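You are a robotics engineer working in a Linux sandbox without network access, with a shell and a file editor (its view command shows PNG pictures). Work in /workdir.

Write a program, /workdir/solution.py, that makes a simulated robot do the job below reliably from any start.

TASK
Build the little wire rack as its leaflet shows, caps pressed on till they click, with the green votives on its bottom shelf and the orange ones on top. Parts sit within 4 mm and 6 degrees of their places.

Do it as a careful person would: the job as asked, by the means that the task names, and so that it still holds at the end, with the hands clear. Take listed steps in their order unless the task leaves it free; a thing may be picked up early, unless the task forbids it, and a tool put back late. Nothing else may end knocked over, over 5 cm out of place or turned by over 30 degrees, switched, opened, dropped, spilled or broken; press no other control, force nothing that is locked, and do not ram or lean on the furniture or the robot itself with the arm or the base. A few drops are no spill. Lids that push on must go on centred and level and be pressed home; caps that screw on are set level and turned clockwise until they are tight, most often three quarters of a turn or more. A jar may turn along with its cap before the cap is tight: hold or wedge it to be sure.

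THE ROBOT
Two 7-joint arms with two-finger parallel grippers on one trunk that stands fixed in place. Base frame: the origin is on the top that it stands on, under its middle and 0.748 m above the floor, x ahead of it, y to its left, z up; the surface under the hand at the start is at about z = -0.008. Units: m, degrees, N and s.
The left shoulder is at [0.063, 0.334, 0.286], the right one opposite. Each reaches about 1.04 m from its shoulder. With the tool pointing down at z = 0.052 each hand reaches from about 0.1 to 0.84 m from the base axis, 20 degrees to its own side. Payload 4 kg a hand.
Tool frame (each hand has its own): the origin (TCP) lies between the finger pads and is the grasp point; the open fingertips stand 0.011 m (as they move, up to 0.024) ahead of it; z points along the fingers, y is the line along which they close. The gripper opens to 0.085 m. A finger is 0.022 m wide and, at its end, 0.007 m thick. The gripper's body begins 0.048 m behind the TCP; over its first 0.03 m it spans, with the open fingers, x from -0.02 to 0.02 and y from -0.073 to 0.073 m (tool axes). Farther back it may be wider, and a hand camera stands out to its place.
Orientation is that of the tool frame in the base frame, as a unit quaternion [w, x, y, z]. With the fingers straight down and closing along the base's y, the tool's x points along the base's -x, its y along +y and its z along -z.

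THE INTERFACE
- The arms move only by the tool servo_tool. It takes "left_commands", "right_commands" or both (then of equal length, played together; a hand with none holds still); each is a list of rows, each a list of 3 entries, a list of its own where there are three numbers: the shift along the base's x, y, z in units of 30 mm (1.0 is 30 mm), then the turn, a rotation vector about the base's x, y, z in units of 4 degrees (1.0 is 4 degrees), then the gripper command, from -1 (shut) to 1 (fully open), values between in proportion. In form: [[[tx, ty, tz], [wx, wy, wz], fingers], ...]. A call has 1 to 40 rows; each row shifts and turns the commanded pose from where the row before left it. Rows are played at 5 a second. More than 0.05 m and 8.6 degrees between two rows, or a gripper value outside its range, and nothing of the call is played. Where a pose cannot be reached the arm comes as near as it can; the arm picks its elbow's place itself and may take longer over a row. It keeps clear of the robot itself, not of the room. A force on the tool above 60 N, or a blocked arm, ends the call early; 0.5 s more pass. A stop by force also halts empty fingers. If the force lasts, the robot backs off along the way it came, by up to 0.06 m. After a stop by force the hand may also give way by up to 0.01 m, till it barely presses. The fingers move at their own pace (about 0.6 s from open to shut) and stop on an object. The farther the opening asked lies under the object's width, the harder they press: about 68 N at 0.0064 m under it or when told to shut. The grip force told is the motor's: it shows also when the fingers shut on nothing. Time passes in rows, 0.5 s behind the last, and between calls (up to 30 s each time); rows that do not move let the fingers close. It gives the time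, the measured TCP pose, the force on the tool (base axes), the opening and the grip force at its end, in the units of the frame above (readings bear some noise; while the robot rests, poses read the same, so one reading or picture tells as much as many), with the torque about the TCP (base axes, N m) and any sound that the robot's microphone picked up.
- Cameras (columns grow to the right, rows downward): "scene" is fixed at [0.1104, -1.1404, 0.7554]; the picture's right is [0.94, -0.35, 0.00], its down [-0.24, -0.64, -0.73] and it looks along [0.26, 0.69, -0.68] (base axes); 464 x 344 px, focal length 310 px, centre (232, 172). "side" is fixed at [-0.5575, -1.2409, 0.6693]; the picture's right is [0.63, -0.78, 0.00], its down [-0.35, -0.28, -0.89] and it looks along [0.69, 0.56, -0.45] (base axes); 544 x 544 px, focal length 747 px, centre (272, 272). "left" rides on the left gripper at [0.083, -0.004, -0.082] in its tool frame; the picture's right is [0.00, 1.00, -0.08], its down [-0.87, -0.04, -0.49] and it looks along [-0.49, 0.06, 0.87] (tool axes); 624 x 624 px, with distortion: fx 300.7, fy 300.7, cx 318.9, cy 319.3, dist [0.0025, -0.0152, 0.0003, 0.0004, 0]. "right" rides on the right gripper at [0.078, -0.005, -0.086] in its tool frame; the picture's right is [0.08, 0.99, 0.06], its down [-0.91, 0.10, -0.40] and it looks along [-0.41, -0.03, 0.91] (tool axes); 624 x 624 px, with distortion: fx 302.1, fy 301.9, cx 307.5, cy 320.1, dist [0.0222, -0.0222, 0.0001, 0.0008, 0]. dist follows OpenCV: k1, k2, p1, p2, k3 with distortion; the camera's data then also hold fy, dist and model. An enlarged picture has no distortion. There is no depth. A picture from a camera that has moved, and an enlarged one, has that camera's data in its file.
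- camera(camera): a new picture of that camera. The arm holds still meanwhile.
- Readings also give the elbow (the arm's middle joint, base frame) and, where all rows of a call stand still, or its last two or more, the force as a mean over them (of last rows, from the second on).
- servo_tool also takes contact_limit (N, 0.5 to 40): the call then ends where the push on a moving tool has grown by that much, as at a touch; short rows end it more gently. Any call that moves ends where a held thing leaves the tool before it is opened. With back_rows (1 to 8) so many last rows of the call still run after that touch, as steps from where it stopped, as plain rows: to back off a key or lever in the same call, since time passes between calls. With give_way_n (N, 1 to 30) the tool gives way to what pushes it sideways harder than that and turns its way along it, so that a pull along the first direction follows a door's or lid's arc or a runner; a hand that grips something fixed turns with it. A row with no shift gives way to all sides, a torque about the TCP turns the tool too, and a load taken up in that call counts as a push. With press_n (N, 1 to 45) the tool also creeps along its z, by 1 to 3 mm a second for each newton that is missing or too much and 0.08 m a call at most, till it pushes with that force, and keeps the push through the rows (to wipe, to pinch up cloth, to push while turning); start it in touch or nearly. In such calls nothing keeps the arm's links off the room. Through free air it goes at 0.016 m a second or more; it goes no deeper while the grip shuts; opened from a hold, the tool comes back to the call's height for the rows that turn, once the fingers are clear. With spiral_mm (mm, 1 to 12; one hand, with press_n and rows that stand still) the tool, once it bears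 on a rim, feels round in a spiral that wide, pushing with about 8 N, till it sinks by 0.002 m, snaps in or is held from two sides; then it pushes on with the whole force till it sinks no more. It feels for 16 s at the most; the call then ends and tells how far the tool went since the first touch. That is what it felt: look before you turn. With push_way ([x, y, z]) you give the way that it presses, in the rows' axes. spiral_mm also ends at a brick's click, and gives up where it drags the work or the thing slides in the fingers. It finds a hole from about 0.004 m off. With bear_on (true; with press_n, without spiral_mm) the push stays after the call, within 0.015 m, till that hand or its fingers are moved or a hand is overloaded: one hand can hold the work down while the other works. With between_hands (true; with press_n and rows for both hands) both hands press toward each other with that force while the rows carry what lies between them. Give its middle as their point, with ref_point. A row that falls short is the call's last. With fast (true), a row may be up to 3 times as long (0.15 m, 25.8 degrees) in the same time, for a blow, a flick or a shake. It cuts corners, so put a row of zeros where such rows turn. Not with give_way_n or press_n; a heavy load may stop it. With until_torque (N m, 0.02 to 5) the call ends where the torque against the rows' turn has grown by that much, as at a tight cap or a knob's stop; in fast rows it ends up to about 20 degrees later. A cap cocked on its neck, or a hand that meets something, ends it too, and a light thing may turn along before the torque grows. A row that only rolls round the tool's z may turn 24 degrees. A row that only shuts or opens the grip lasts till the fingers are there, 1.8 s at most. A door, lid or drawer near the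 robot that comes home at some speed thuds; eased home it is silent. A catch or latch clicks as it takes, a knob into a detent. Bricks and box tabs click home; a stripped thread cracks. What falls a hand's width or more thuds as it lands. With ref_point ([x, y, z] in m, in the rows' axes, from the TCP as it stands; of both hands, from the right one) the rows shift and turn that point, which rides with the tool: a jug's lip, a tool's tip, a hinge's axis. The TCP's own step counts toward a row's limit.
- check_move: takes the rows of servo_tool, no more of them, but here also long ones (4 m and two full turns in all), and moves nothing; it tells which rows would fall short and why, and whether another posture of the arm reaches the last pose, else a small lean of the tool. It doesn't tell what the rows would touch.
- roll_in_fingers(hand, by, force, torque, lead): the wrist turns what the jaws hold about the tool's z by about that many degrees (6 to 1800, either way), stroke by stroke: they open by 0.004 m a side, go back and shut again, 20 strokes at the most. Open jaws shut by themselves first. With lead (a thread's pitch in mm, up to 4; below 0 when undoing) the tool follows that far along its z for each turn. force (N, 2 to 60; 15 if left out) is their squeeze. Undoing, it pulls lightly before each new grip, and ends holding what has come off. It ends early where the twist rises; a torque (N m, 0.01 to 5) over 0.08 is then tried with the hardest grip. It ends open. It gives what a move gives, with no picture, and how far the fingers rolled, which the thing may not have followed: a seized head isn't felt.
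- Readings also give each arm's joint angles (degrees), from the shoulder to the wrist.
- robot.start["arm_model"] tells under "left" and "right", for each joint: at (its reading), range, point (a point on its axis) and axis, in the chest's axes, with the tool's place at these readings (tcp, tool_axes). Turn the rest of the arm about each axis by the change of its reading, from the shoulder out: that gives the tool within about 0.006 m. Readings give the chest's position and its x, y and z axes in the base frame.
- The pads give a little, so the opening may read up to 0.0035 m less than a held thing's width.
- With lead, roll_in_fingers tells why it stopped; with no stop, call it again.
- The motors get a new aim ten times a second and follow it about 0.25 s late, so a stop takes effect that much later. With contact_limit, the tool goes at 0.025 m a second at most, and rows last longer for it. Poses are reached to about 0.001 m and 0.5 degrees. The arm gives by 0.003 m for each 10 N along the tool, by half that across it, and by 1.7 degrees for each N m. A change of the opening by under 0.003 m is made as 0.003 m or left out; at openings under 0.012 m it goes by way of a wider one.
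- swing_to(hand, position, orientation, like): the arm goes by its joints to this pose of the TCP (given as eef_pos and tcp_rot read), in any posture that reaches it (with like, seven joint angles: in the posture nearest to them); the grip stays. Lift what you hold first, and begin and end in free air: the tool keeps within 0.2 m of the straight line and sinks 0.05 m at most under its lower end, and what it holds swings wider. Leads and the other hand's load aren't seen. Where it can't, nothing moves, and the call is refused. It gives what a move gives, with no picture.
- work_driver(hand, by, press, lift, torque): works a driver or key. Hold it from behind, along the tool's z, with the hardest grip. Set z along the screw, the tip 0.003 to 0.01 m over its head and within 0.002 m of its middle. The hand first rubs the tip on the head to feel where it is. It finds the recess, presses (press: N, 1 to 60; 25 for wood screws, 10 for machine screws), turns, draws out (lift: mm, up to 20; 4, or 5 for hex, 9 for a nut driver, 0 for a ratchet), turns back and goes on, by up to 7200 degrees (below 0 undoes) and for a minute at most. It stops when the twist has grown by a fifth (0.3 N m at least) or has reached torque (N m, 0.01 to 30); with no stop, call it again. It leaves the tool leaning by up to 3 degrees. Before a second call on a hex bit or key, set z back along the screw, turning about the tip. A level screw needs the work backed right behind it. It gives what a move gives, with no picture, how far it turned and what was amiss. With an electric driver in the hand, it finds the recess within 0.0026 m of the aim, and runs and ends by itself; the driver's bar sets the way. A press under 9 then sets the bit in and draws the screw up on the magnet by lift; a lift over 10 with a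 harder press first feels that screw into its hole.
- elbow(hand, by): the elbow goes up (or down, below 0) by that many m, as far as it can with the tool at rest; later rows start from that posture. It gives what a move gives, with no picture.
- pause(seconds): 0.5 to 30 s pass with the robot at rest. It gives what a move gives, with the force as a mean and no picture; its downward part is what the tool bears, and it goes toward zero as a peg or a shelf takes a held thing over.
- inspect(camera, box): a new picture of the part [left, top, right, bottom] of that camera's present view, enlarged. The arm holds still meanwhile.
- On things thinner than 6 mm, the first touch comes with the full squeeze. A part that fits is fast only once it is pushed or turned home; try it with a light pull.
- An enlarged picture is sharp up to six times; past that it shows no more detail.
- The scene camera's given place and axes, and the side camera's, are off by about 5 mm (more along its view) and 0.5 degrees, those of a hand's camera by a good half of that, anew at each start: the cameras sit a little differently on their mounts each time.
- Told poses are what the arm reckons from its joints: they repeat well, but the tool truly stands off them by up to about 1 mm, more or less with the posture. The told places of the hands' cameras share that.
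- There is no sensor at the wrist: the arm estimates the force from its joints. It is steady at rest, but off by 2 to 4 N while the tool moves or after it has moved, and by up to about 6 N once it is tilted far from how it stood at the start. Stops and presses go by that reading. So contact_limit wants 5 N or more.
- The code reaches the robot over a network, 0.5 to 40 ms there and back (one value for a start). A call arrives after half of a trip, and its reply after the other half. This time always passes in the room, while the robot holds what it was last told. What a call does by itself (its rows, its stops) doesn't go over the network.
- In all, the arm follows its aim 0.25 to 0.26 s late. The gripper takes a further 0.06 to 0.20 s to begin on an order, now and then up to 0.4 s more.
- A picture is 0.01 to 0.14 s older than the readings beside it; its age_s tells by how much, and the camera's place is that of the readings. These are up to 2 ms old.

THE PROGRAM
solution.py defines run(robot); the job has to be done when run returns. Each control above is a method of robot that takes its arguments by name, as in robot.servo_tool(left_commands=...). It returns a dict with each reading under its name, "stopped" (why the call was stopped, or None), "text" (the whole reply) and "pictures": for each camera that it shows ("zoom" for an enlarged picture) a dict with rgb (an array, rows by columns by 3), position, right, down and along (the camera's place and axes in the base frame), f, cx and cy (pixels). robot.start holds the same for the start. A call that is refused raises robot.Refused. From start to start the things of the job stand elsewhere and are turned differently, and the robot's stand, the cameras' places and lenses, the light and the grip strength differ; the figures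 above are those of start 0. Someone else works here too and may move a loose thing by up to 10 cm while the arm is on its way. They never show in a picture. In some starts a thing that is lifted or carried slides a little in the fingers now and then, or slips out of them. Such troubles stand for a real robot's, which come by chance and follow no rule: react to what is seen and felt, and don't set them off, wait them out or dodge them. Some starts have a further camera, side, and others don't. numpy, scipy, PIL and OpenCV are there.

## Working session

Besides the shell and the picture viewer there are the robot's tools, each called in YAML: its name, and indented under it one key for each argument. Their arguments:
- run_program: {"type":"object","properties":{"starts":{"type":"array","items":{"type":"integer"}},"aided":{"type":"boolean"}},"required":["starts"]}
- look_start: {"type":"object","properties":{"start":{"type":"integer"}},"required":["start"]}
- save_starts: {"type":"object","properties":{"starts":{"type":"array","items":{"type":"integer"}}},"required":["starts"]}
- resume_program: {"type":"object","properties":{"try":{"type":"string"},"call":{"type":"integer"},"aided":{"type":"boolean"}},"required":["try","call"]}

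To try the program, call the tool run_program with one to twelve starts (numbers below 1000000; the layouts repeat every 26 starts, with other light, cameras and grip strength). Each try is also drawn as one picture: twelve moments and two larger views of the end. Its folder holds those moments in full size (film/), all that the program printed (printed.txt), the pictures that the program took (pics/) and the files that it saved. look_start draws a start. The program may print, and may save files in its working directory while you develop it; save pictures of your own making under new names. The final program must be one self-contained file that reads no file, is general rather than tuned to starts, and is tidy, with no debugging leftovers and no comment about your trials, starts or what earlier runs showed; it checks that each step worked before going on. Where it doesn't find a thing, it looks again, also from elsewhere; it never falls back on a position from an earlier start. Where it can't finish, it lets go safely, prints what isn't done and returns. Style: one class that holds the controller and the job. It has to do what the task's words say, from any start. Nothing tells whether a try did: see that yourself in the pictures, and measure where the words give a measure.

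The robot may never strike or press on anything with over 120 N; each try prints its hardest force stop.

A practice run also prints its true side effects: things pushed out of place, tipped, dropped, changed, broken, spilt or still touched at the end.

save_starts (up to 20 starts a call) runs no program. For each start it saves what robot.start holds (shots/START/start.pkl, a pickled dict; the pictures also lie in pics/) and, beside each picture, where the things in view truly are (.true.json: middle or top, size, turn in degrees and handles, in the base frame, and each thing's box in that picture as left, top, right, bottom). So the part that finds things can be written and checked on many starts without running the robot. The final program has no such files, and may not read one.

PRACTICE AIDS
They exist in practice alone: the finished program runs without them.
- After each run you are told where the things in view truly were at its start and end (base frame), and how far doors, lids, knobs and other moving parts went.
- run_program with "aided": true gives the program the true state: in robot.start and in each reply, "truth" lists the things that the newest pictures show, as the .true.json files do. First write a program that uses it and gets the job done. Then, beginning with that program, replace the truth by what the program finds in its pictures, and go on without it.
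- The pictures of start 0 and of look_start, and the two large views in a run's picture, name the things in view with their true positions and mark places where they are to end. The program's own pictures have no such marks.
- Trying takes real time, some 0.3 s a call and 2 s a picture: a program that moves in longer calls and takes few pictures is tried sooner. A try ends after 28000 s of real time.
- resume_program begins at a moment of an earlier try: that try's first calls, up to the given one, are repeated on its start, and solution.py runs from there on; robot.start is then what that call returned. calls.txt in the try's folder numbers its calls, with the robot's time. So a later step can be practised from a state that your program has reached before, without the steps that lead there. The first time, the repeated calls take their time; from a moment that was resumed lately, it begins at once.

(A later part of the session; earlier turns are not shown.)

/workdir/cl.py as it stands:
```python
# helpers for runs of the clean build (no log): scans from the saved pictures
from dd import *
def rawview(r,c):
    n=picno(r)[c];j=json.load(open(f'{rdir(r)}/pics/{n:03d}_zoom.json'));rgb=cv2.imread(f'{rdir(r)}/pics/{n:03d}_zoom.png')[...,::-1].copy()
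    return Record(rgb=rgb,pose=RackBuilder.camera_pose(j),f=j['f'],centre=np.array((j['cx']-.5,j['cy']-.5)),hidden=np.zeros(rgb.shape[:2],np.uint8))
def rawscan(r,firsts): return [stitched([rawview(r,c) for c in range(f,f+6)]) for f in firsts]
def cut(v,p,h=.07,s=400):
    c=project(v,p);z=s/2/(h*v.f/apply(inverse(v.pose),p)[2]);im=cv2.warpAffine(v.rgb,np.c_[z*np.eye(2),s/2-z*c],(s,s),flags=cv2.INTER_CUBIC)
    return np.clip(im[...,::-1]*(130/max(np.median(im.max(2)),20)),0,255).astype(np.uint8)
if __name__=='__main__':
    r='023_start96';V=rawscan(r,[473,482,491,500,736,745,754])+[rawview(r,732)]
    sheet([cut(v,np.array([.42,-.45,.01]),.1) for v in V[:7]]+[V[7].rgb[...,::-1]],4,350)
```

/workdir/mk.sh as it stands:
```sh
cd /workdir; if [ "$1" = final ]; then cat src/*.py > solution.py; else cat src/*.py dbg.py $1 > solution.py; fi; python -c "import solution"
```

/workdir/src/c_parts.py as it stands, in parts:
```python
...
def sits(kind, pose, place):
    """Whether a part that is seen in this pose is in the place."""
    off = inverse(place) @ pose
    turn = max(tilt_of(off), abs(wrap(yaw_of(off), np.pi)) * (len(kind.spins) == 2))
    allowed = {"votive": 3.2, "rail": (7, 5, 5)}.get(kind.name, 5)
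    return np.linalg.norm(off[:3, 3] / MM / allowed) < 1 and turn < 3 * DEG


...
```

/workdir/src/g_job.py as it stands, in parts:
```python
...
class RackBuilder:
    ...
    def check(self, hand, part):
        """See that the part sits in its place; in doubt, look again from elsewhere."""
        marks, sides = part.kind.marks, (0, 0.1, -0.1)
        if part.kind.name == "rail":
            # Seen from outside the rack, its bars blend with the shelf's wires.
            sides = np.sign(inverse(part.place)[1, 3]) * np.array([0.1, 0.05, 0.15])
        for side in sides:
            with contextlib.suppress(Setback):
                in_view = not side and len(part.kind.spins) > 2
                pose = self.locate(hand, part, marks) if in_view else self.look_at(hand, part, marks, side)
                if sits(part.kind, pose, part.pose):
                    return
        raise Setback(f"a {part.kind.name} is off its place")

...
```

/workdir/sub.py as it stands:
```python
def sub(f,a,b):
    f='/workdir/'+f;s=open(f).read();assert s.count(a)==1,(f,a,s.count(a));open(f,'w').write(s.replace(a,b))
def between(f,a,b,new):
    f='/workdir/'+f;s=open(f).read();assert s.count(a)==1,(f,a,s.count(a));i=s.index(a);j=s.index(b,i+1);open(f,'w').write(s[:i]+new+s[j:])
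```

```bash
cd /workdir && python - <<'E'
from sub import sub
sub('src/g_job.py','np.array([0.1, 0.05, 0.15])','np.array([0.06, 0.1, 0.15])')
sub('src/c_parts.py','"rail": (7, 5, 5)','"rail": (7, 6, 6)')
E
echo '{}' > cfg.txt; sh mk.sh final && cp solution.py final_v8.py && rm -rf src_v8 && cp -r src src_v8; awk 'length>120' solution.py; wc -l solution.py; grep -n "open(\|print(\|pickle\|cfg\|truth" solution.py; grep -n "#" solution.py | head -40
```

```text
2039 solution.py
1916:            print(f"Setback: {trouble}; looking again.")
2029:            print(f"Stopped: {trouble}.")
2035:        print(f"Not done: {', '.join(undone)}." if undone else "The rack is built and stocked.")
18:# ---------------------------------------------------------------- geometry
84:# ---------------------------------------------------------------- outlines in pictures
85:# A view is an undistorted picture with its camera: rgb, pose, f, centre and a mask of what is hidden.
86:# A shape is a set of edge samples, made from level rings and from rods that show two outlines.
378:# ---------------------------------------------------------------- the kit
379:# Sizes are in mm for a kit of scale 1. A part's frame has its origin in the middle of its underside.
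615:# ---------------------------------------------------------------- the hand
693:# ---------------------------------------------------------------- finding parts on the table
694:# An area is (x from, y from, x to, y to). Maps of it have x along their columns and y along their rows.
1130:# ---------------------------------------------------------------- the arms
1131:# Postures keep the elbow up, over the line from the shoulder to the wrist. Angles are in radians.
1324:# ---------------------------------------------------------------- the job
1353:    # ------------------------------------------------------------ moving
1439:    # ------------------------------------------------------------ looking
1654:    # ------------------------------------------------------------ planning
1708:    # ------------------------------------------------------------ handling a part
1889:            # Seen from outside the rack, its bars blend with the shelf's wires.
1942:    # ------------------------------------------------------------ the steps
```

run_program:
  starts: [137]

```text
start 137: the program ran to its end; ended at 1231 s after 861 calls; force stops 0; side effects: none; picture: runs/039_start137/film.png
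truly, at the start (base frame, m): footed wire shelf middle [0.351, -0.315, 0.018], turned -88.0 degrees; long post middle [0.514, -0.476, 0.076], turned -172.0 degrees; long post middle [0.503, -0.241, 0.076], turned -23.0 degrees; long post middle [0.46, -0.414, 0.076], turned -163.0 degrees; long post middle [0.515, -0.439, 0.076], turned 89.0 degrees; small wire shelf middle [0.27, -0.023, 0.007], turned -88.0 degrees; short post middle [0.473, -0.454, 0.062], turned 30.0 degrees; short post middle [0.529, -0.209, 0.062], turned 62.0 degrees; short post middle [0.474, -0.211, 0.062], turned 179.0 degrees; short post middle [0.474, -0.249, 0.062], turned -11.0 degrees; small wire shelf middle [0.216, -0.582, 0.007], turned 28.0 degrees; guard rail middle [0.537, -0.587, 0.027], turned 102.0 degrees; guard rail middle [0.496, -0.595, 0.027], turned 102.0 degrees; green votive middle [0.418, -0.125, 0.025], turned -86.0 degrees; green votive middle [0.457, 0.071, 0.025], turned -56.0 degrees; orange votive middle [0.521, -0.139, 0.025], turned -96.0 degrees
truly, at the end (base frame, m): footed wire shelf middle [0.352, -0.316, 0.018], turned -88.0 degrees; long post middle [0.297, -0.425, 0.083], turned -171.0 degrees; long post middle [0.406, -0.206, 0.083], turned -20.0 degrees; long post middle [0.291, -0.209, 0.083], turned -117.0 degrees; long post middle [0.413, -0.422, 0.083], turned 91.0 degrees; small wire shelf middle [0.352, -0.315, 0.203], turned -88.0 degrees; short post middle [0.291, -0.209, 0.177], turned 79.0 degrees; short post middle [0.298, -0.425, 0.177], turned 21.0 degrees; short post middle [0.413, -0.422, 0.177], turned 153.0 degrees; short post middle [0.407, -0.205, 0.177], turned -5.0 degrees; small wire shelf middle [0.352, -0.315, 0.122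], turned 92.0 degrees; guard rail middle [0.289, -0.317, 0.222], turned 92.0 degrees; guard rail middle [0.417, -0.312, 0.222], turned 92.0 degrees; green votive middle [0.353, -0.353, 0.046], turned -130.0 degrees; green votive middle [0.352, -0.279, 0.046], turned -84.0 degrees; orange votive middle [0.353, -0.352, 0.236], turned -154.0 degrees
Setback: a rail would not go into its place; looking again.
The rack is built and stocked.
```

View /workdir/runs/039_start137/film.png

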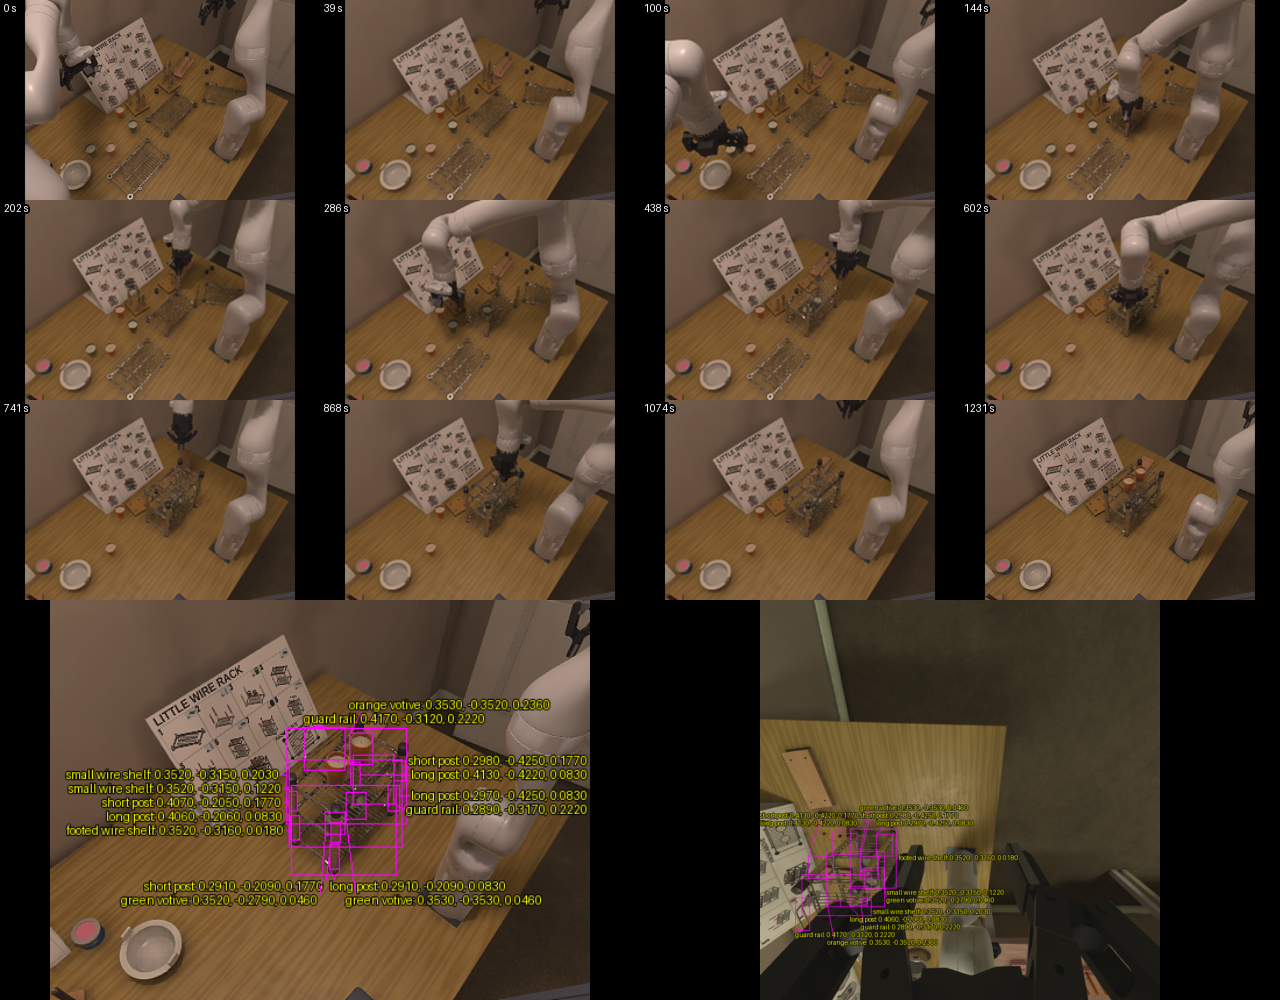

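```bash
cd /workdir && cat cs.py; python cs.py 039_start137 640 861 | head -150
```

```text
# compact call list: cs.py RUN from to
import sys,glob,itertools
L=[l.split() for l in open(glob.glob(f'runs/{sys.argv[1]}*')[0]+'/calls.txt')][int(sys.argv[2])-1:int(sys.argv[3])]
print(' '.join(f'{g[0][0]}@{float(g[0][1]):.0f}:{k[:2]}'+(f'x{len(g)}' if len(g)>1 else '') for k,g in ((k,list(g)) for k,g in itertools.groupby(L,key=lambda l:l[3]))))
640@825:in 641@827:se 642@829:sw 643@830:se 644@830:in 645@831:se 646@836:sw 647@839:se 648@839:in 649@840:sex5 654@851:sw 655@852:se 656@852:in 657@854:sex14 671@894:sw 672@895:se 673@895:in 674@896:se 675@899:sw 676@900:se 677@900:in 678@901:se 679@905:sw 680@907:se 681@908:in 682@909:sex5 687@920:sw 688@921:se 689@921:in 690@922:sex8 698@944:sw 699@945:se 700@945:in 701@947:sex14 715@987:sw 716@988:se 717@988:in 718@990:sex14 732@1044:sw 733@1047:sex8 741@1066:sw 742@1067:se 743@1067:inx6 749@1068:se 750@1070:sw 751@1072:se 752@1072:inx6 758@1072:se 759@1074:sw 760@1076:se 761@1076:inx6 767@1077:se 768@1079:sw 769@1080:se 770@1080:inx6 776@1083:se 777@1086:sw 778@1087:se 779@1087:inx6 785@1088:se 786@1091:sw 787@1092:se 788@1092:in 789@1093:se 790@1097:sw 791@1099:se 792@1099:in 793@1101:sex5 798@1111:sw 799@1112:se 800@1112:in 801@1114:sex9 810@1147:sw 811@1148:se 812@1148:in 813@1149:se 814@1156:sw 815@1158:se 816@1158:inx4 820@1159:se 821@1161:sw 822@1164:se 823@1164:in 824@1165:sex5 829@1175:sw 830@1176:se 831@1176:in 832@1178:sex6 838@1188:in 839@1189:se 840@1195:sw 841@1198:se 842@1198:in 843@1199:sex5 848@1210:sw 849@1211:se 850@1211:in 851@1213:sex6 857@1223:in 858@1224:se 859@1226:swx2 861@1231:se
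```

```bash
cd /workdir && sed -n 648,740p runs/039_start137/calls.txt | cut -c1-200; ls runs/039_start137; cat pv.py
```

```text
648 838.6 s inspect
649 840.1 s servo_tool
650 843.3 s servo_tool
651 844.8 s servo_tool
652 846.7 s servo_tool
653 848.2 s servo_tool
654 851.0 s swing_to
655 852.1 s servo_tool
656 852.1 s inspect
657 853.8 s servo_tool
658 861.7 s servo_tool
659 863.0 s servo_tool
660 864.4 s servo_tool
661 865.7 s servo_tool
662 867.7 s servo_tool
663 874.6 s servo_tool
664 876.8 s servo_tool
665 879.1 s servo_tool
666 880.6 s servo_tool
667 884.1 s servo_tool
668 885.4 s servo_tool
669 888.1 s servo_tool
670 888.9 s servo_tool
671 894.0 s swing_to
672 895.2 s servo_tool
673 895.2 s inspect
674 896.4 s servo_tool
675 899.3 s swing_to
676 900.4 s servo_tool
677 900.4 s inspect
678 901.1 s servo_tool
679 905.3 s swing_to
680 907.4 s servo_tool
681 907.5 s inspect
682 909.0 s servo_tool
683 912.1 s servo_tool
684 913.6 s servo_tool
685 915.5 s servo_tool
686 916.7 s servo_tool
687 919.6 s swing_to
688 920.7 s servo_tool
689 920.8 s inspect
690 922.5 s servo_tool
691 929.4 s servo_tool
692 931.5 s servo_tool
693 934.0 s servo_tool
694 935.3 s servo_tool
695 940.0 s servo_tool
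696 942.1 s servo_tool
697 942.9 s servo_tool
698 943.7 s swing_to
699 944.8 s servo_tool
700 944.8 s inspect
701 946.6 s servo_tool
702 954.4 s servo_tool
703 955.9 s servo_tool
704 957.2 s servo_tool
705 958.7 s servo_tool
706 960.7 s servo_tool
707 967.8 s servo_tool
708 969.9 s servo_tool
709 972.2 s servo_tool
710 973.7 s servo_tool
711 975.6 s servo_tool
712 982.8 s servo_tool
713 985.1 s servo_tool
714 985.9 s servo_tool
715 986.7 s swing_to
716 987.8 s servo_tool
717 987.8 s inspect
718 989.5 s servo_tool
719 997.6 s servo_tool
720 999.0 s servo_tool
721 1000.5 s servo_tool
722 1002.0 s servo_tool
723 1003.9 s servo_tool
724 1011.1 s servo_tool
725 1013.2 s servo_tool
726 1015.6 s servo_tool
727 1017.1 s servo_tool
728 1019.3 s servo_tool
729 1037.7 s servo_tool
730 1039.8 s servo_tool
731 1040.8 s servo_tool
732 1043.8 s swing_to
733 1047.2 s servo_tool
734 1048.3 s servo_tool
735 1050.4 s servo_tool
736 1051.9 s servo_tool
737 1057.5 s servo_tool
738 1058.8 s servo_tool
739 1061.5 s servo_tool
740 1062.7 s servo_tool
calls.txt
film
film.png
pics
printed.txt
solution.py
# pv.py RUN size cols calls...
from cl import *
r=sys.argv[1];size,cols=int(sys.argv[2]),int(sys.argv[3]);ims=[]
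for c in map(int,sys.argv[4:]):
    v=rawview(r,c);im=v.rgb[...,::-1].astype(np.float32);im=np.clip(im*(120/max(np.median(im.max(2)),30)),0,255).astype(np.uint8).copy()
    cv2.putText(im,str(c),(5,35),0,1.2,(0,255,255),2);ims.append(im);print(c,(v.pose[:3,3]/MM).round(1),v.pose[:3,2].round(2),int(v.f))
sheet(ims,cols,size)
```

```bash
cd /workdir && python pv.py 039_start137 400 4 644 648 656 673 677 681 689 700 717 788 792 800
```

```text
644 [ 581.6 -573.5  272.5] [-0.36 -0.07 -0.93] 806
648 [ 558.3 -662.7  190. ] [-0.08  0.36 -0.93] 644
656 [ 294.9 -397.1  389.4] [-0.01  0.37 -0.93] 1613
673 [ 334.  -311.3  466.9] [-0.36 -0.01 -0.93] 932
677 [ 543.9 -598.7  272. ] [-0.36  0.06 -0.93] 743
681 [ 517.7 -670.4  189.7] [-0.08  0.36 -0.93] 627
689 [ 424.9 -392.9  390.2] [-0.02  0.36 -0.93] 1613
700 [ 423.8 -392.7  390.3] [-0.01  0.36 -0.93] 1613
717 [ 424.6 -393.5  389.6] [-0.01  0.37 -0.93] 1613
788 [ 544.1 -598.4  271.9] [-0.36  0.06 -0.93] 743
792 [ 515.9 -671.4  189.8] [-0.07  0.36 -0.93] 632
800 [ 425.3 -390.1  391.5] [-0.01  0.35 -0.94] 1613
```

View /workdir/v/a.png

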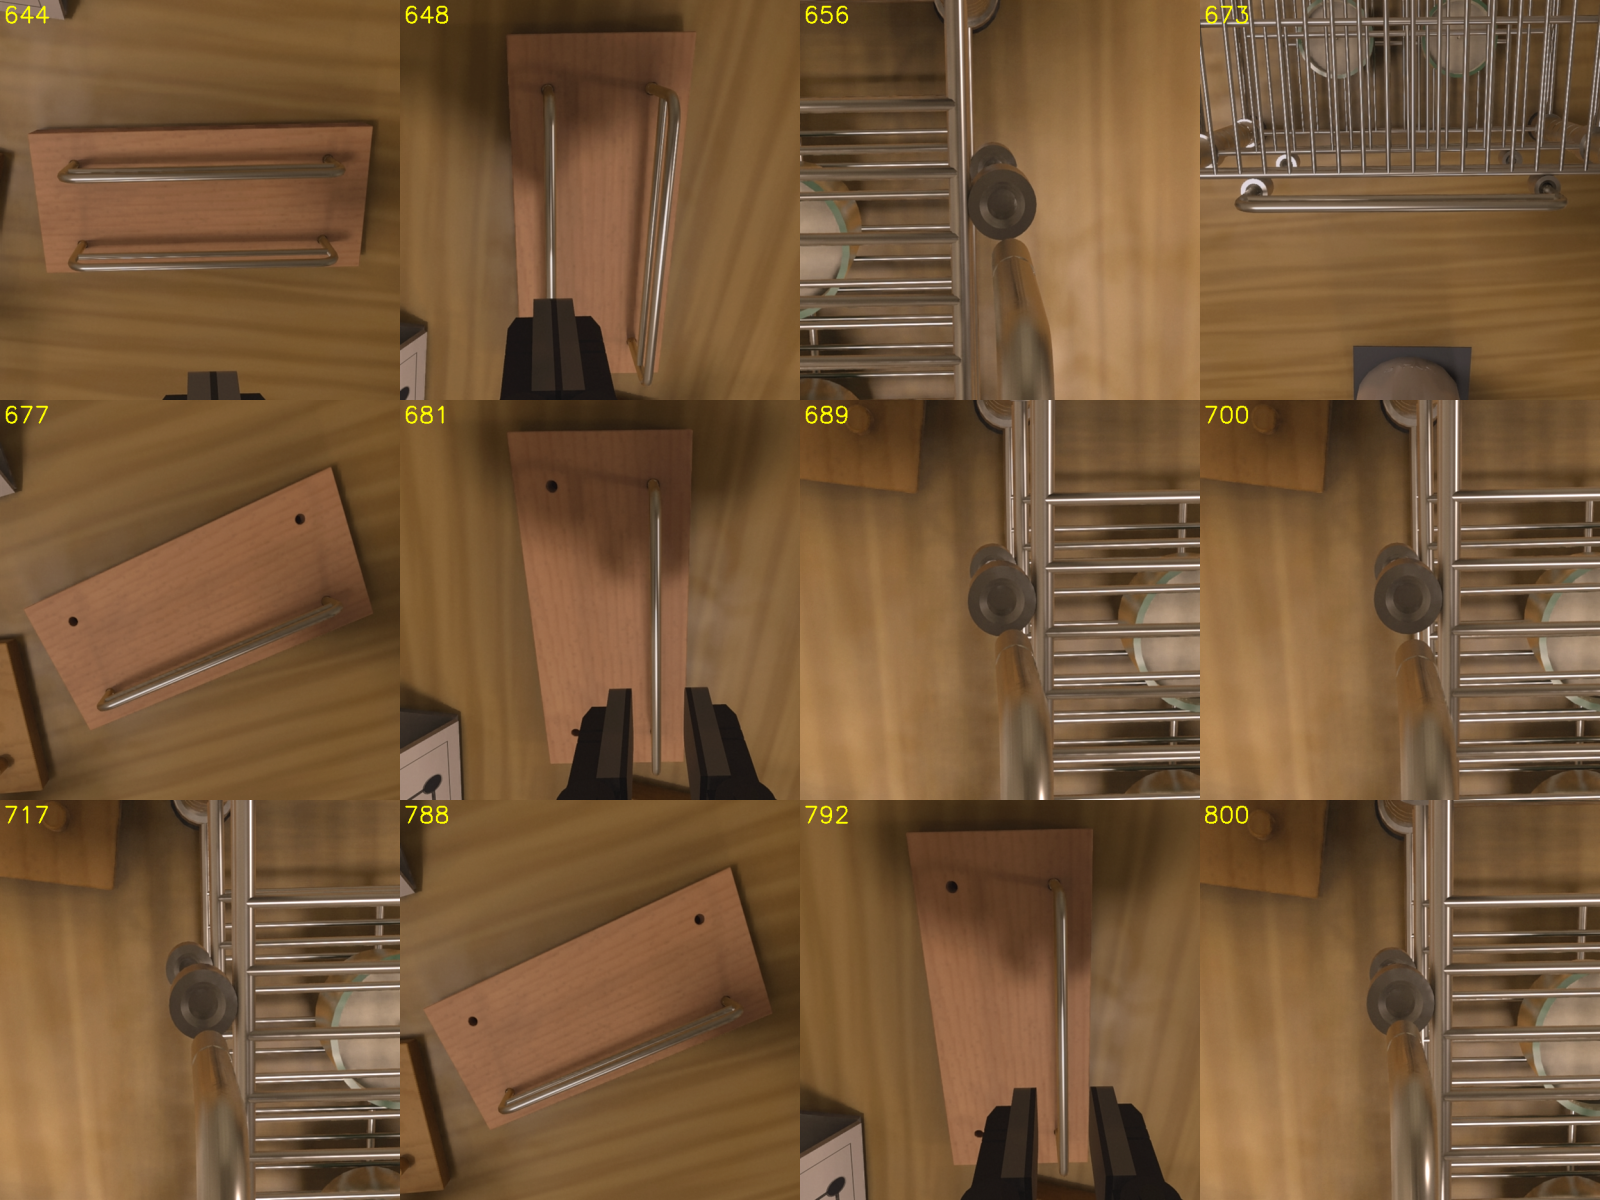

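```bash
cd /workdir; sh mk.sh; cat dbg.py; cat lg.sh
```

```text
# ======== development logging (not part of the final program)
import time as _t, os as _os, pickle as _pk, traceback as _tb, resource as _rs
cv2.setNumThreads(1)
np.set_printoptions(precision=1,suppress=True,linewidth=220,floatmode='fixed')
_LOG=open('log.txt','w',buffering=1);_S=Record(n=0,calls=0,clock=0,t0=_t.time(),pics=None,depth=0)
def log(*a): print(f'{_S.calls}|{_S.clock:.0f}',*a,file=_LOG)
def p6(T): return np.r_[T[:3,3]/MM,rotvec(T[:3,:3])/DEG]
def _wrap(name,before=None,after=None):
    f=getattr(RackBuilder,name,None)
    if f is None: return
    def g(s,*a,**k):
        if before: before(s,*a,**k)
        try: r=f(s,*a,**k)
        except Setback as e: log('!!',name,e);raise
        if after: after(s,r,*a,**k)
        return r
    setattr(RackBuilder,name,g)
class _Rob:
    def __init__(s,r): s._r=r
    def __getattr__(s,name):
        f=getattr(s._r,name)
        if name not in('servo_tool','swing_to','inspect','pause','camera','check_move'): return f
        def g(**k):
            _S.calls+=1;r=f(**k);_S.clock=r.get('clock',_S.clock)
            if 'truth' in r and r['truth']: _S.truth=r['truth']
            if name in('inspect','camera','check_move'): return r
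            h=k.get('hand') or [x for x in k if 'commands' in x][0][:-9]
            ex={a:v for a,v in r.items() if not a.startswith(('left','right','chest','text','pictures','truth','clock')) and v}
            if 'as much as was asked' in str(ex.get('stopped')): ex['stopped']='touch'
            ex={a:(v.split('): ')[-1][:40] if a=='stopped' else v) for a,v in ex.items() if not a.startswith('stopped in')}
            q=np.array(r[h+'_joint angles']).round().astype(int)
            log('   ',name[:5],h[0],np.array(r[h+'_eef_pos'])/MM,'F',np.array(r[h+'_ft_force']),'w',round(r[h+'_gripper_width']/MM,1),r[h+'_finger_force'],'q',q,'*' if ex else '',ex or '')
            return r
        return g
_sight=sight
def sight(view,mark,pose,reach,*a,**k):
    g=_sight(view,mark,pose,reach,*a,**k)
    if _S.pics is not None: _S.pics.append((view,mark,g))
    return g
def _draw(view,items,name):
    im=view.rgb[...,::-1].astype(np.float32);im=np.clip(im*(120/max(np.median(im.max(2)),40)),0,255).astype(np.uint8).copy();im[(view.hidden>0)&(np.indices(view.hidden.shape).sum(0)%8==0),0]=200
    for (sh,T),col in zip(items,[(0,255,0),(0,0,255),(255,255,0)]):
        for p in outline(sh,T,view)[1]: cv2.circle(im,tuple(np.round(p*16).astype(int).tolist()),18,col,-1,cv2.LINE_AA,4)
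    _os.makedirs('o',exist_ok=True);cv2.imwrite(f'o/{name}.jpg',im)
def _mb(s,*a,**k): _S.pics=[]
def _ma(s,r,hand,marks,pose,*a,**k):
    P,_S.pics=_S.pics,None;tag=_tb.extract_stack()[-3].name;n0=_S.n+1
    for v,m,g in P:
        _S.n+=1;_draw(v,([(m.shape,g.pose)] if g else [])+([(m.shape,r@frame(m.offset))] if r is not None else []),f'{_S.n:03d}')
    log('  M',tag,f'#{n0}','NONE' if r is None else p6(inverse(pose)@r),' '.join('-' if not g else f'{100*g.match:.0f}'+('' if r is None else f'/{np.linalg.norm(miss(g,apply(r,g.offset)))/MM:.1f}/{(apply(r,g.offset)-g.point)@unit(g.point-g.eye)/MM:.0f}') for v,m,g in P))
_wrap('measure',_mb,_ma)
def _sv(s,r,*a,**k):
    log('SURVEY',s.scale and round(s.scale,4),round(s.table/MM,1),[(p.kind.name[:2],int(100*p.match)) for p in s.loose],'MB',_rs.getrusage(0).ru_maxrss>>10,'real',int(_t.time()-_S.t0))
    log('   ',[(p.kind.name[:2],*(p.pose[:2,3]/MM).round().astype(int).tolist()) for p in s.loose])
_wrap('survey',None,_sv)
_wrap('candidates',None,lambda s,r,v,k,a:s.rack and log('CAND',k.name,s.missing(k.name),'all' if a is None else 'near',[('%d'%(100*margin(p)),*(apply(p.pose,p.kind.bulk[:,3].max()/2*Z)/MM).round().astype(int).tolist(),'up' if p.kind.waiting else int(tilt_of(p.pose)/DEG)) for p in r[:s.missing(k.name)+2]],'cpu',int(_t.process_time())))
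_held_pose=held_pose
def held_pose(shots,kind,pose,tool):
    whole,pivot=kind.whole,inverse(pose)@tool;t=_t.process_time();r=_held_pose(shots,kind,pose,tool);n0=_S.n+1
    if not shots: return r
    for v,m in shots: _S.n+=1;_draw(v,[(whole,pose)]+([(whole,r)] if r is not None else []),f'{_S.n:03d}')
    log('  M feel',f'#{n0}','NONE' if r is None else p6(inverse(pose@pivot)@r@pivot),r is not None and int(100*edge_match(whole,r,[w for v,m in shots if (w:=window_on(v,whole,r,MM))])),'%.1fs'%(_t.process_time()-t))
    return r
def _save(s,*a,**k):
    _os.makedirs('st',exist_ok=True);d={k:v for k,v in vars(s).items() if k not in('robot','troubles')};L=[h.lens for h in s.hands];d['at_first']=amended(s.at_first,views=[])
    for h in s.hands: h.lens=(None,*h.lens[1:])
    _pk.dump(d,open(f'st/{_S.calls}.pkl','wb'))
    for h,l in zip(s.hands,L): h.lens=l
def _cb(s,b,*a,**k):
    _save(s);A=b.part.pose@b.spin@b.grip.pose;B=s.rack.pose@b.place@b.grip.pose
    log('PLAN',b.part.kind.name,b.hand.name,b.part.pose[:3,3]/MM,'cost %.1f tilt %.0f %.0f part %.0f %.0f'%(b.cost,180-tilt_of(A)/DEG,180-tilt_of(B)/DEG,tilt_of(b.part.pose)/DEG,tilt_of(b.place)/DEG),'' if a else 'ASIDE')
_wrap('carry',_cb,lambda s,r,*a,**k:log('CARRY',r));_wrap('find_again',_save)
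_wrap('calibrate',None,lambda s,r,h:log('CAL',h.name,p6(h.mount@inverse(h.told_mount))))
_wrap('seat',None,lambda s,r,h,T,d:log('SEAT',r,(h.tool-T)[:3,3]/MM))
for _n in('pick','put','click','fly','locate'):_wrap(_n)
_wrap('find_rack',lambda s,st:log('STEP',st.name))
def print(*a,_p=print,**k):
    _p(*a,**k)
    if 'file' not in k: log('PRINT',*a)
_CFG=eval(open('/workdir/cfg.txt').read());_START=int('0'+(_os.getcwd().split('_start')+[''])[1])
if _CFG.get('state'):
    def _init(s,robot):
        vars(s).update(_pk.load(open('/workdir/runs/%s/st/%d.pkl'%_CFG['state'],'rb')));s.robot=robot;s.troubles=(Setback,robot.Refused);s.unclicked=0;s.note(robot.start);_S.calls=_CFG['state'][1]
        for h in s.hands: h.lens=(np.zeros((624,624,3),np.uint8),*h.lens[1:])
        s.kit=make_kit(s.scale)
        for p in s.loose+s.fitted: p.kind=s.kit[p.kind.name].fallen if hasattr(p.kind,'sparse') else s.kit[p.kind.name]
        old,s.steps=s.steps,make_steps(s.scale)
        for a,b in zip(old,s.steps): b.done=a.done
    RackBuilder.__init__=_init;RackBuilder.prepare=lambda s:exec(_CFG.get('then',''),globals(),dict(s=s))
_run=run
def run(robot):
    try: _run(_Rob(robot))
    except Exception: log(_tb.format_exc());raise
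    finally: log('END real',int(_t.time()-_S.t0),'cpu',int(_t.process_time()),'MB',_rs.getrusage(0).ru_maxrss>>10)
# usage: lg.sh run from to
awk -F'|' -v a=$2 -v b=$3 '$1>=a && $1<=b' /workdir/runs/$1*/log.txt | sed 's/  */ /g;s/\[ /[/g' | if [ -z "$4" ]; then sed 's/ q \[[^]]*\]//'; else cat; fi | cut -c1-${W:-170}
```

run_program:
  starts: [137]

```text
start 137: the program ran to its end; ended at 1066 s after 779 calls; force stops 0; side effects: none; picture: runs/040_start137/film.png
truly, at the start (base frame, m): footed wire shelf middle [0.351, -0.315, 0.018], turned -88.0 degrees; long post middle [0.514, -0.476, 0.076], turned -172.0 degrees; long post middle [0.503, -0.241, 0.076], turned -23.0 degrees; long post middle [0.46, -0.414, 0.076], turned -163.0 degrees; long post middle [0.515, -0.439, 0.076], turned 89.0 degrees; small wire shelf middle [0.27, -0.023, 0.007], turned -88.0 degrees; short post middle [0.473, -0.454, 0.062], turned 30.0 degrees; short post middle [0.529, -0.209, 0.062], turned 62.0 degrees; short post middle [0.474, -0.211, 0.062], turned 179.0 degrees; short post middle [0.474, -0.249, 0.062], turned -11.0 degrees; small wire shelf middle [0.216, -0.582, 0.007], turned 28.0 degrees; guard rail middle [0.537, -0.587, 0.027], turned 102.0 degrees; guard rail middle [0.496, -0.595, 0.027], turned 102.0 degrees; green votive middle [0.418, -0.125, 0.025], turned -86.0 degrees; green votive middle [0.457, 0.071, 0.025], turned -56.0 degrees; orange votive middle [0.521, -0.139, 0.025], turned -96.0 degrees
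truly, at the end (base frame, m): footed wire shelf middle [0.351, -0.316, 0.018], turned -88.0 degrees; long post middle [0.297, -0.426, 0.083], turned -174.0 degrees; long post middle [0.406, -0.206, 0.083], turned -20.0 degrees; long post middle [0.29, -0.21, 0.083], turned -113.0 degrees; long post middle [0.413, -0.422, 0.083], turned 90.0 degrees; small wire shelf middle [0.352, -0.316, 0.203], turned -88.0 degrees; short post middle [0.291, -0.21, 0.177], turned 77.0 degrees; short post middle [0.298, -0.426, 0.177], turned 19.0 degrees; short post middle [0.413, -0.423, 0.177], turned 151.0 degrees; short post middle [0.406, -0.206, 0.177], turned -9.0 degrees; small wire shelf middle [0.352, -0.316, 0.122], turned 92.0 degrees; guard rail middle [0.286, -0.318, 0.222], turned 92.0 degrees; guard rail middle [0.417, -0.314, 0.222], turned 92.0 degrees; green votive middle [0.353, -0.353, 0.046], turned -129.0 degrees; green votive middle [0.351, -0.28, 0.046], turned -84.0 degrees; orange votive middle [0.354, -0.354, 0.236], turned -154.0 degrees
Setback: a cap is not where it should be; looking again.
The rack is built and stocked.
```

```bash
cd /workdir; python z4.py 040; grep -n "PLAN\|STEP" runs/040_start137/log.txt | cut -c1-120 | tail -16
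```

```text
040_start137 snaps 4 maxF 37  real 1420 cpu 66 MB 292 ['458:NONE locate cap', '458: locate a cap is not where it should be', '458: pick a cap is not where it should be']
315:378|477 PLAN short post right [ 473.9 -250.1   15.1] cost 0.0 tilt 0 0 part 0 0 
338:398|507 STEP shelf
343:405|511 PLAN shelf right [270.7 -24.2  -0.7] cost 2.2 tilt 0 0 part 0 0 
376:447|560 STEP cap
381:454|562 PLAN cap right [ 389.5 -699.9    0.1] cost 2.7 tilt 9 9 part 0 0 
405:494|596 STEP cap
410:501|600 PLAN cap right [ 447.8 -700.8    0.1] cost 2.7 tilt 9 9 part 0 0 
454:542|663 PLAN cap right [ 393.5 -655.8    0.0] cost 2.7 tilt 9 9 part 0 0 
492:577|726 PLAN cap right [ 570.0 -697.8    0.2] cost 2.5 tilt 9 9 part 0 0 
538:620|792 PLAN cap right [ 498.1 -361.4    0.1] cost 3.1 tilt 9 9 part 0 0 
584:663|855 STEP rail
589:674|858 PLAN rail right [ 536.4 -588.3    4.4] cost 3.6 tilt 0 0 part 0 0 
620:702|916 PLAN rail right [ 495.9 -596.7    4.3] cost 3.5 tilt 0 0 part 0 0 
651:730|981 STEP votive
656:737|991 PLAN votive right [402.0  11.7   0.0] cost 0.3 tilt 0 0 part 0 0 
678:756|1022 PLAN votive right [ 521.2 -140.2    0.1] cost 0.6 tilt 0 0 part 0 0 
```

```bash
cd /workdir && sh mk.sh final && cmp solution.py final_v8.py && echo restored; sh lg.sh 040 674 730
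```

```text
restored
674|858 M find_rack #120 [-0.3 0.0 0.2 0.0 0.0 -0.1] 91/0.3/-0 84/0.2/-1 80/0.2/0 91/0.2/1 87/0.2/-0 81/0.4/-0 79/0.2/-1 88/0.3/0
674|858 PLAN rail right [536.4 -588.3 4.4] cost 3.6 tilt 0 0 part 0 0 
675|861 servo r [324.6 -329.2 359.5] F [0.2 -0.2 0.8] w 0.0 33.9 
676|863 swing r [507.4 -594.5 199.8] F [0.5 1.0 -0.2] w 0.0 33.2 
677|864 servo r [506.4 -593.9 187.3] F [1.0 -0.1 0.3] w 0.0 34.1 
678|864 M locate #128 [0.0 -0.2 -0.0 0.0 0.0 -0.0] 77/0.0/-0
679|865 servo r [506.3 -593.8 200.4] F [1.7 0.5 -0.7] w 0.0 33.9 
680|871 swing r [536.6 -588.3 200.1] F [0.0 0.5 0.0] w 0.0 33.7 
681|873 servo r [536.9 -587.9 105.3] F [1.8 0.5 -0.1] w 0.0 33.7 
682|873 M locate #129 [0.9 -0.8 -0.0 0.0 0.0 0.1] 77/0.0/-0
683|874 servo r [536.0 -588.1 84.1] F [0.8 -1.1 0.7] w 16.0 0.0 
684|877 servo r [537.1 -588.6 45.5] F [0.6 -0.7 1.5] w 16.0 0.1 
685|879 servo r [537.1 -588.7 45.6] F [0.6 -0.9 1.6] w 3.9 39.7 
686|881 servo r [537.1 -588.3 80.4] F [0.8 -1.2 -2.1] w 3.9 39.3 
687|882 servo r [537.3 -588.1 234.7] F [0.1 -0.2 -1.8] w 3.9 39.4 
688|885 swing r [286.7 -319.4 305.7] F [1.0 0.6 0.1] w 3.9 39.7 
689|886 servo r [286.4 -319.4 305.4] F [1.8 -0.8 -0.6] w 3.9 39.3 
690|886 M aim #130 [0.2 -0.3 0.0 0.0 0.0 0.0] 68/0.0/-0
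691|888 servo r [306.6 -314.3 285.8] F [-0.1 -1.1 1.2] w 3.9 39.3 
692|895 servo r [306.5 -314.8 251.3] F [-0.7 -1.3 1.7] w 3.9 39.8 * {'stopped': 'touch'}
693|897 servo r [287.2 -319.6 291.8] F [1.8 -0.2 -1.6] w 3.9 39.5 
694|899 servo r [287.3 -319.6 263.0] F [0.1 0.0 0.0] w 3.9 39.5 
695|901 servo r [286.7 -319.5 255.4] F [0.4 -0.5 0.9] w 3.9 39.1 
696|905 servo r [287.2 -319.6 239.7] F [1.9 -1.3 1.3] w 3.9 39.5 * {'stopped': 'touch'}
696|905 SEAT True [0.1 0.2 -0.8]
697|906 servo r [287.2 -319.6 239.7] F [1.8 -1.4 0.8] w 16.0 0.1 
698|909 servo r [286.7 -320.0 300.2] F [0.4 -1.1 -0.5] w 16.0 0.0 
699|909 servo r [286.6 -320.0 300.1] F [0.4 -1.1 -0.5] w 16.0 0.0 
700|915 swing r [256.8 -320.1 381.9] F [1.1 -0.3 -0.3] w 16.0 0.0 
701|916 servo r [257.9 -320.1 382.5] F [1.3 -0.2 -0.3] w 16.0 0.0 
702|916 M locate #131 [0.3 -1.8 0.0 0.0 0.0 -0.2] 69/0.0/1
702|916 CARRY True
702|916 PLAN rail right [495.9 -596.7 4.3] cost 3.5 tilt 0 0 part 0 0 
703|917 servo r [257.9 -320.1 382.6] F [1.3 -0.1 -0.3] w 16.0 0.0 
704|920 swing r [466.6 -602.9 199.5] F [0.7 0.6 -1.4] w 16.0 0.1 
705|921 servo r [466.1 -602.7 187.6] F [0.2 0.4 1.1] w 16.0 0.0 
706|921 M locate #132 [-0.6 0.6 -0.0 0.0 0.0 0.0] 85/0.0/-0
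707|922 servo r [466.2 -602.8 200.4] F [0.3 -1.0 -1.9] w 16.0 0.0 
708|927 swing r [496.0 -595.9 200.1] F [0.3 0.0 -0.7] w 16.0 0.1 
709|930 servo r [496.4 -595.6 104.5] F [1.0 -0.9 -0.3] w 16.0 0.1 
710|930 M locate #133 [-0.2 0.0 -0.0 0.0 0.0 -0.0] 80/0.0/-0
711|931 servo r [497.3 -596.5 84.8] F [-0.4 -0.7 0.8] w 16.0 0.1 
712|934 servo r [496.2 -595.0 44.7] F [0.2 0.3 1.5] w 16.0 0.0 
713|936 servo r [496.3 -595.0 44.8] F [0.3 0.3 1.6] w 3.9 39.1 
714|938 servo r [496.2 -595.5 79.5] F [0.7 0.1 -2.5] w 3.9 39.6 
715|939 servo r [496.0 -595.1 200.9] F [0.8 -0.5 -2.3] w 3.9 39.5 
716|942 swing r [416.3 -314.2 304.7] F [0.3 -2.0 0.3] w 3.9 40.0 
717|943 servo r [416.5 -314.7 304.6] F [0.4 -2.1 0.3] w 3.9 39.1 
718|943 M aim #134 [0.4 0.1 0.0 0.0 0.0 0.0] 60/0.0/0
719|945 servo r [396.2 -308.7 285.7] F [0.6 -1.1 -0.3] w 3.9 39.6 
720|952 servo r [396.4 -308.5 250.8] F [-0.7 -1.6 1.2] w 3.9 39.4 * {'stopped': 'touch'}
721|954 servo r [416.0 -313.7 290.7] F [-0.5 -0.9 -1.3] w 3.6 39.5 
722|956 servo r [416.7 -313.5 262.9] F [0.1 0.1 -0.2] w 3.6 39.7 
723|958 servo r [416.9 -313.9 255.2] F [0.0 -0.4 1.0] w 3.6 39.7 
724|962 servo r [417.0 -313.9 235.4] F [1.4 -1.1 1.6] w 3.6 39.2 * {'stopped': 'touch'}
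724|962 SEAT True [0.6 -0.4 -4.6]
725|964 servo r [417.0 -313.9 235.4] F [1.7 -1.0 1.1] w 16.0 0.1 
726|966 servo r [417.0 -313.7 295.4] F [0.7 -0.5 -1.8] w 16.0 0.0 
727|967 servo r [416.9 -313.9 330.9] F [0.1 -0.5 -1.4] w 16.0 0.0 
728|980 swing r [444.4 -324.6 381.8] F [0.7 -1.5 1.2] w 16.0 0.1 
729|981 servo r [445.0 -325.4 382.8] F [0.1 -0.7 0.3] w 16.0 0.0 
730|981 M locate #135 [0.3 0.3 -0.0 0.0 0.0 0.1] 67/0.0/-1
730|981 CARRY True
730|981 STEP votive
```

```bash
cd /workdir; cmp solution.py final_v8.py && echo clean
```

```text
clean
```

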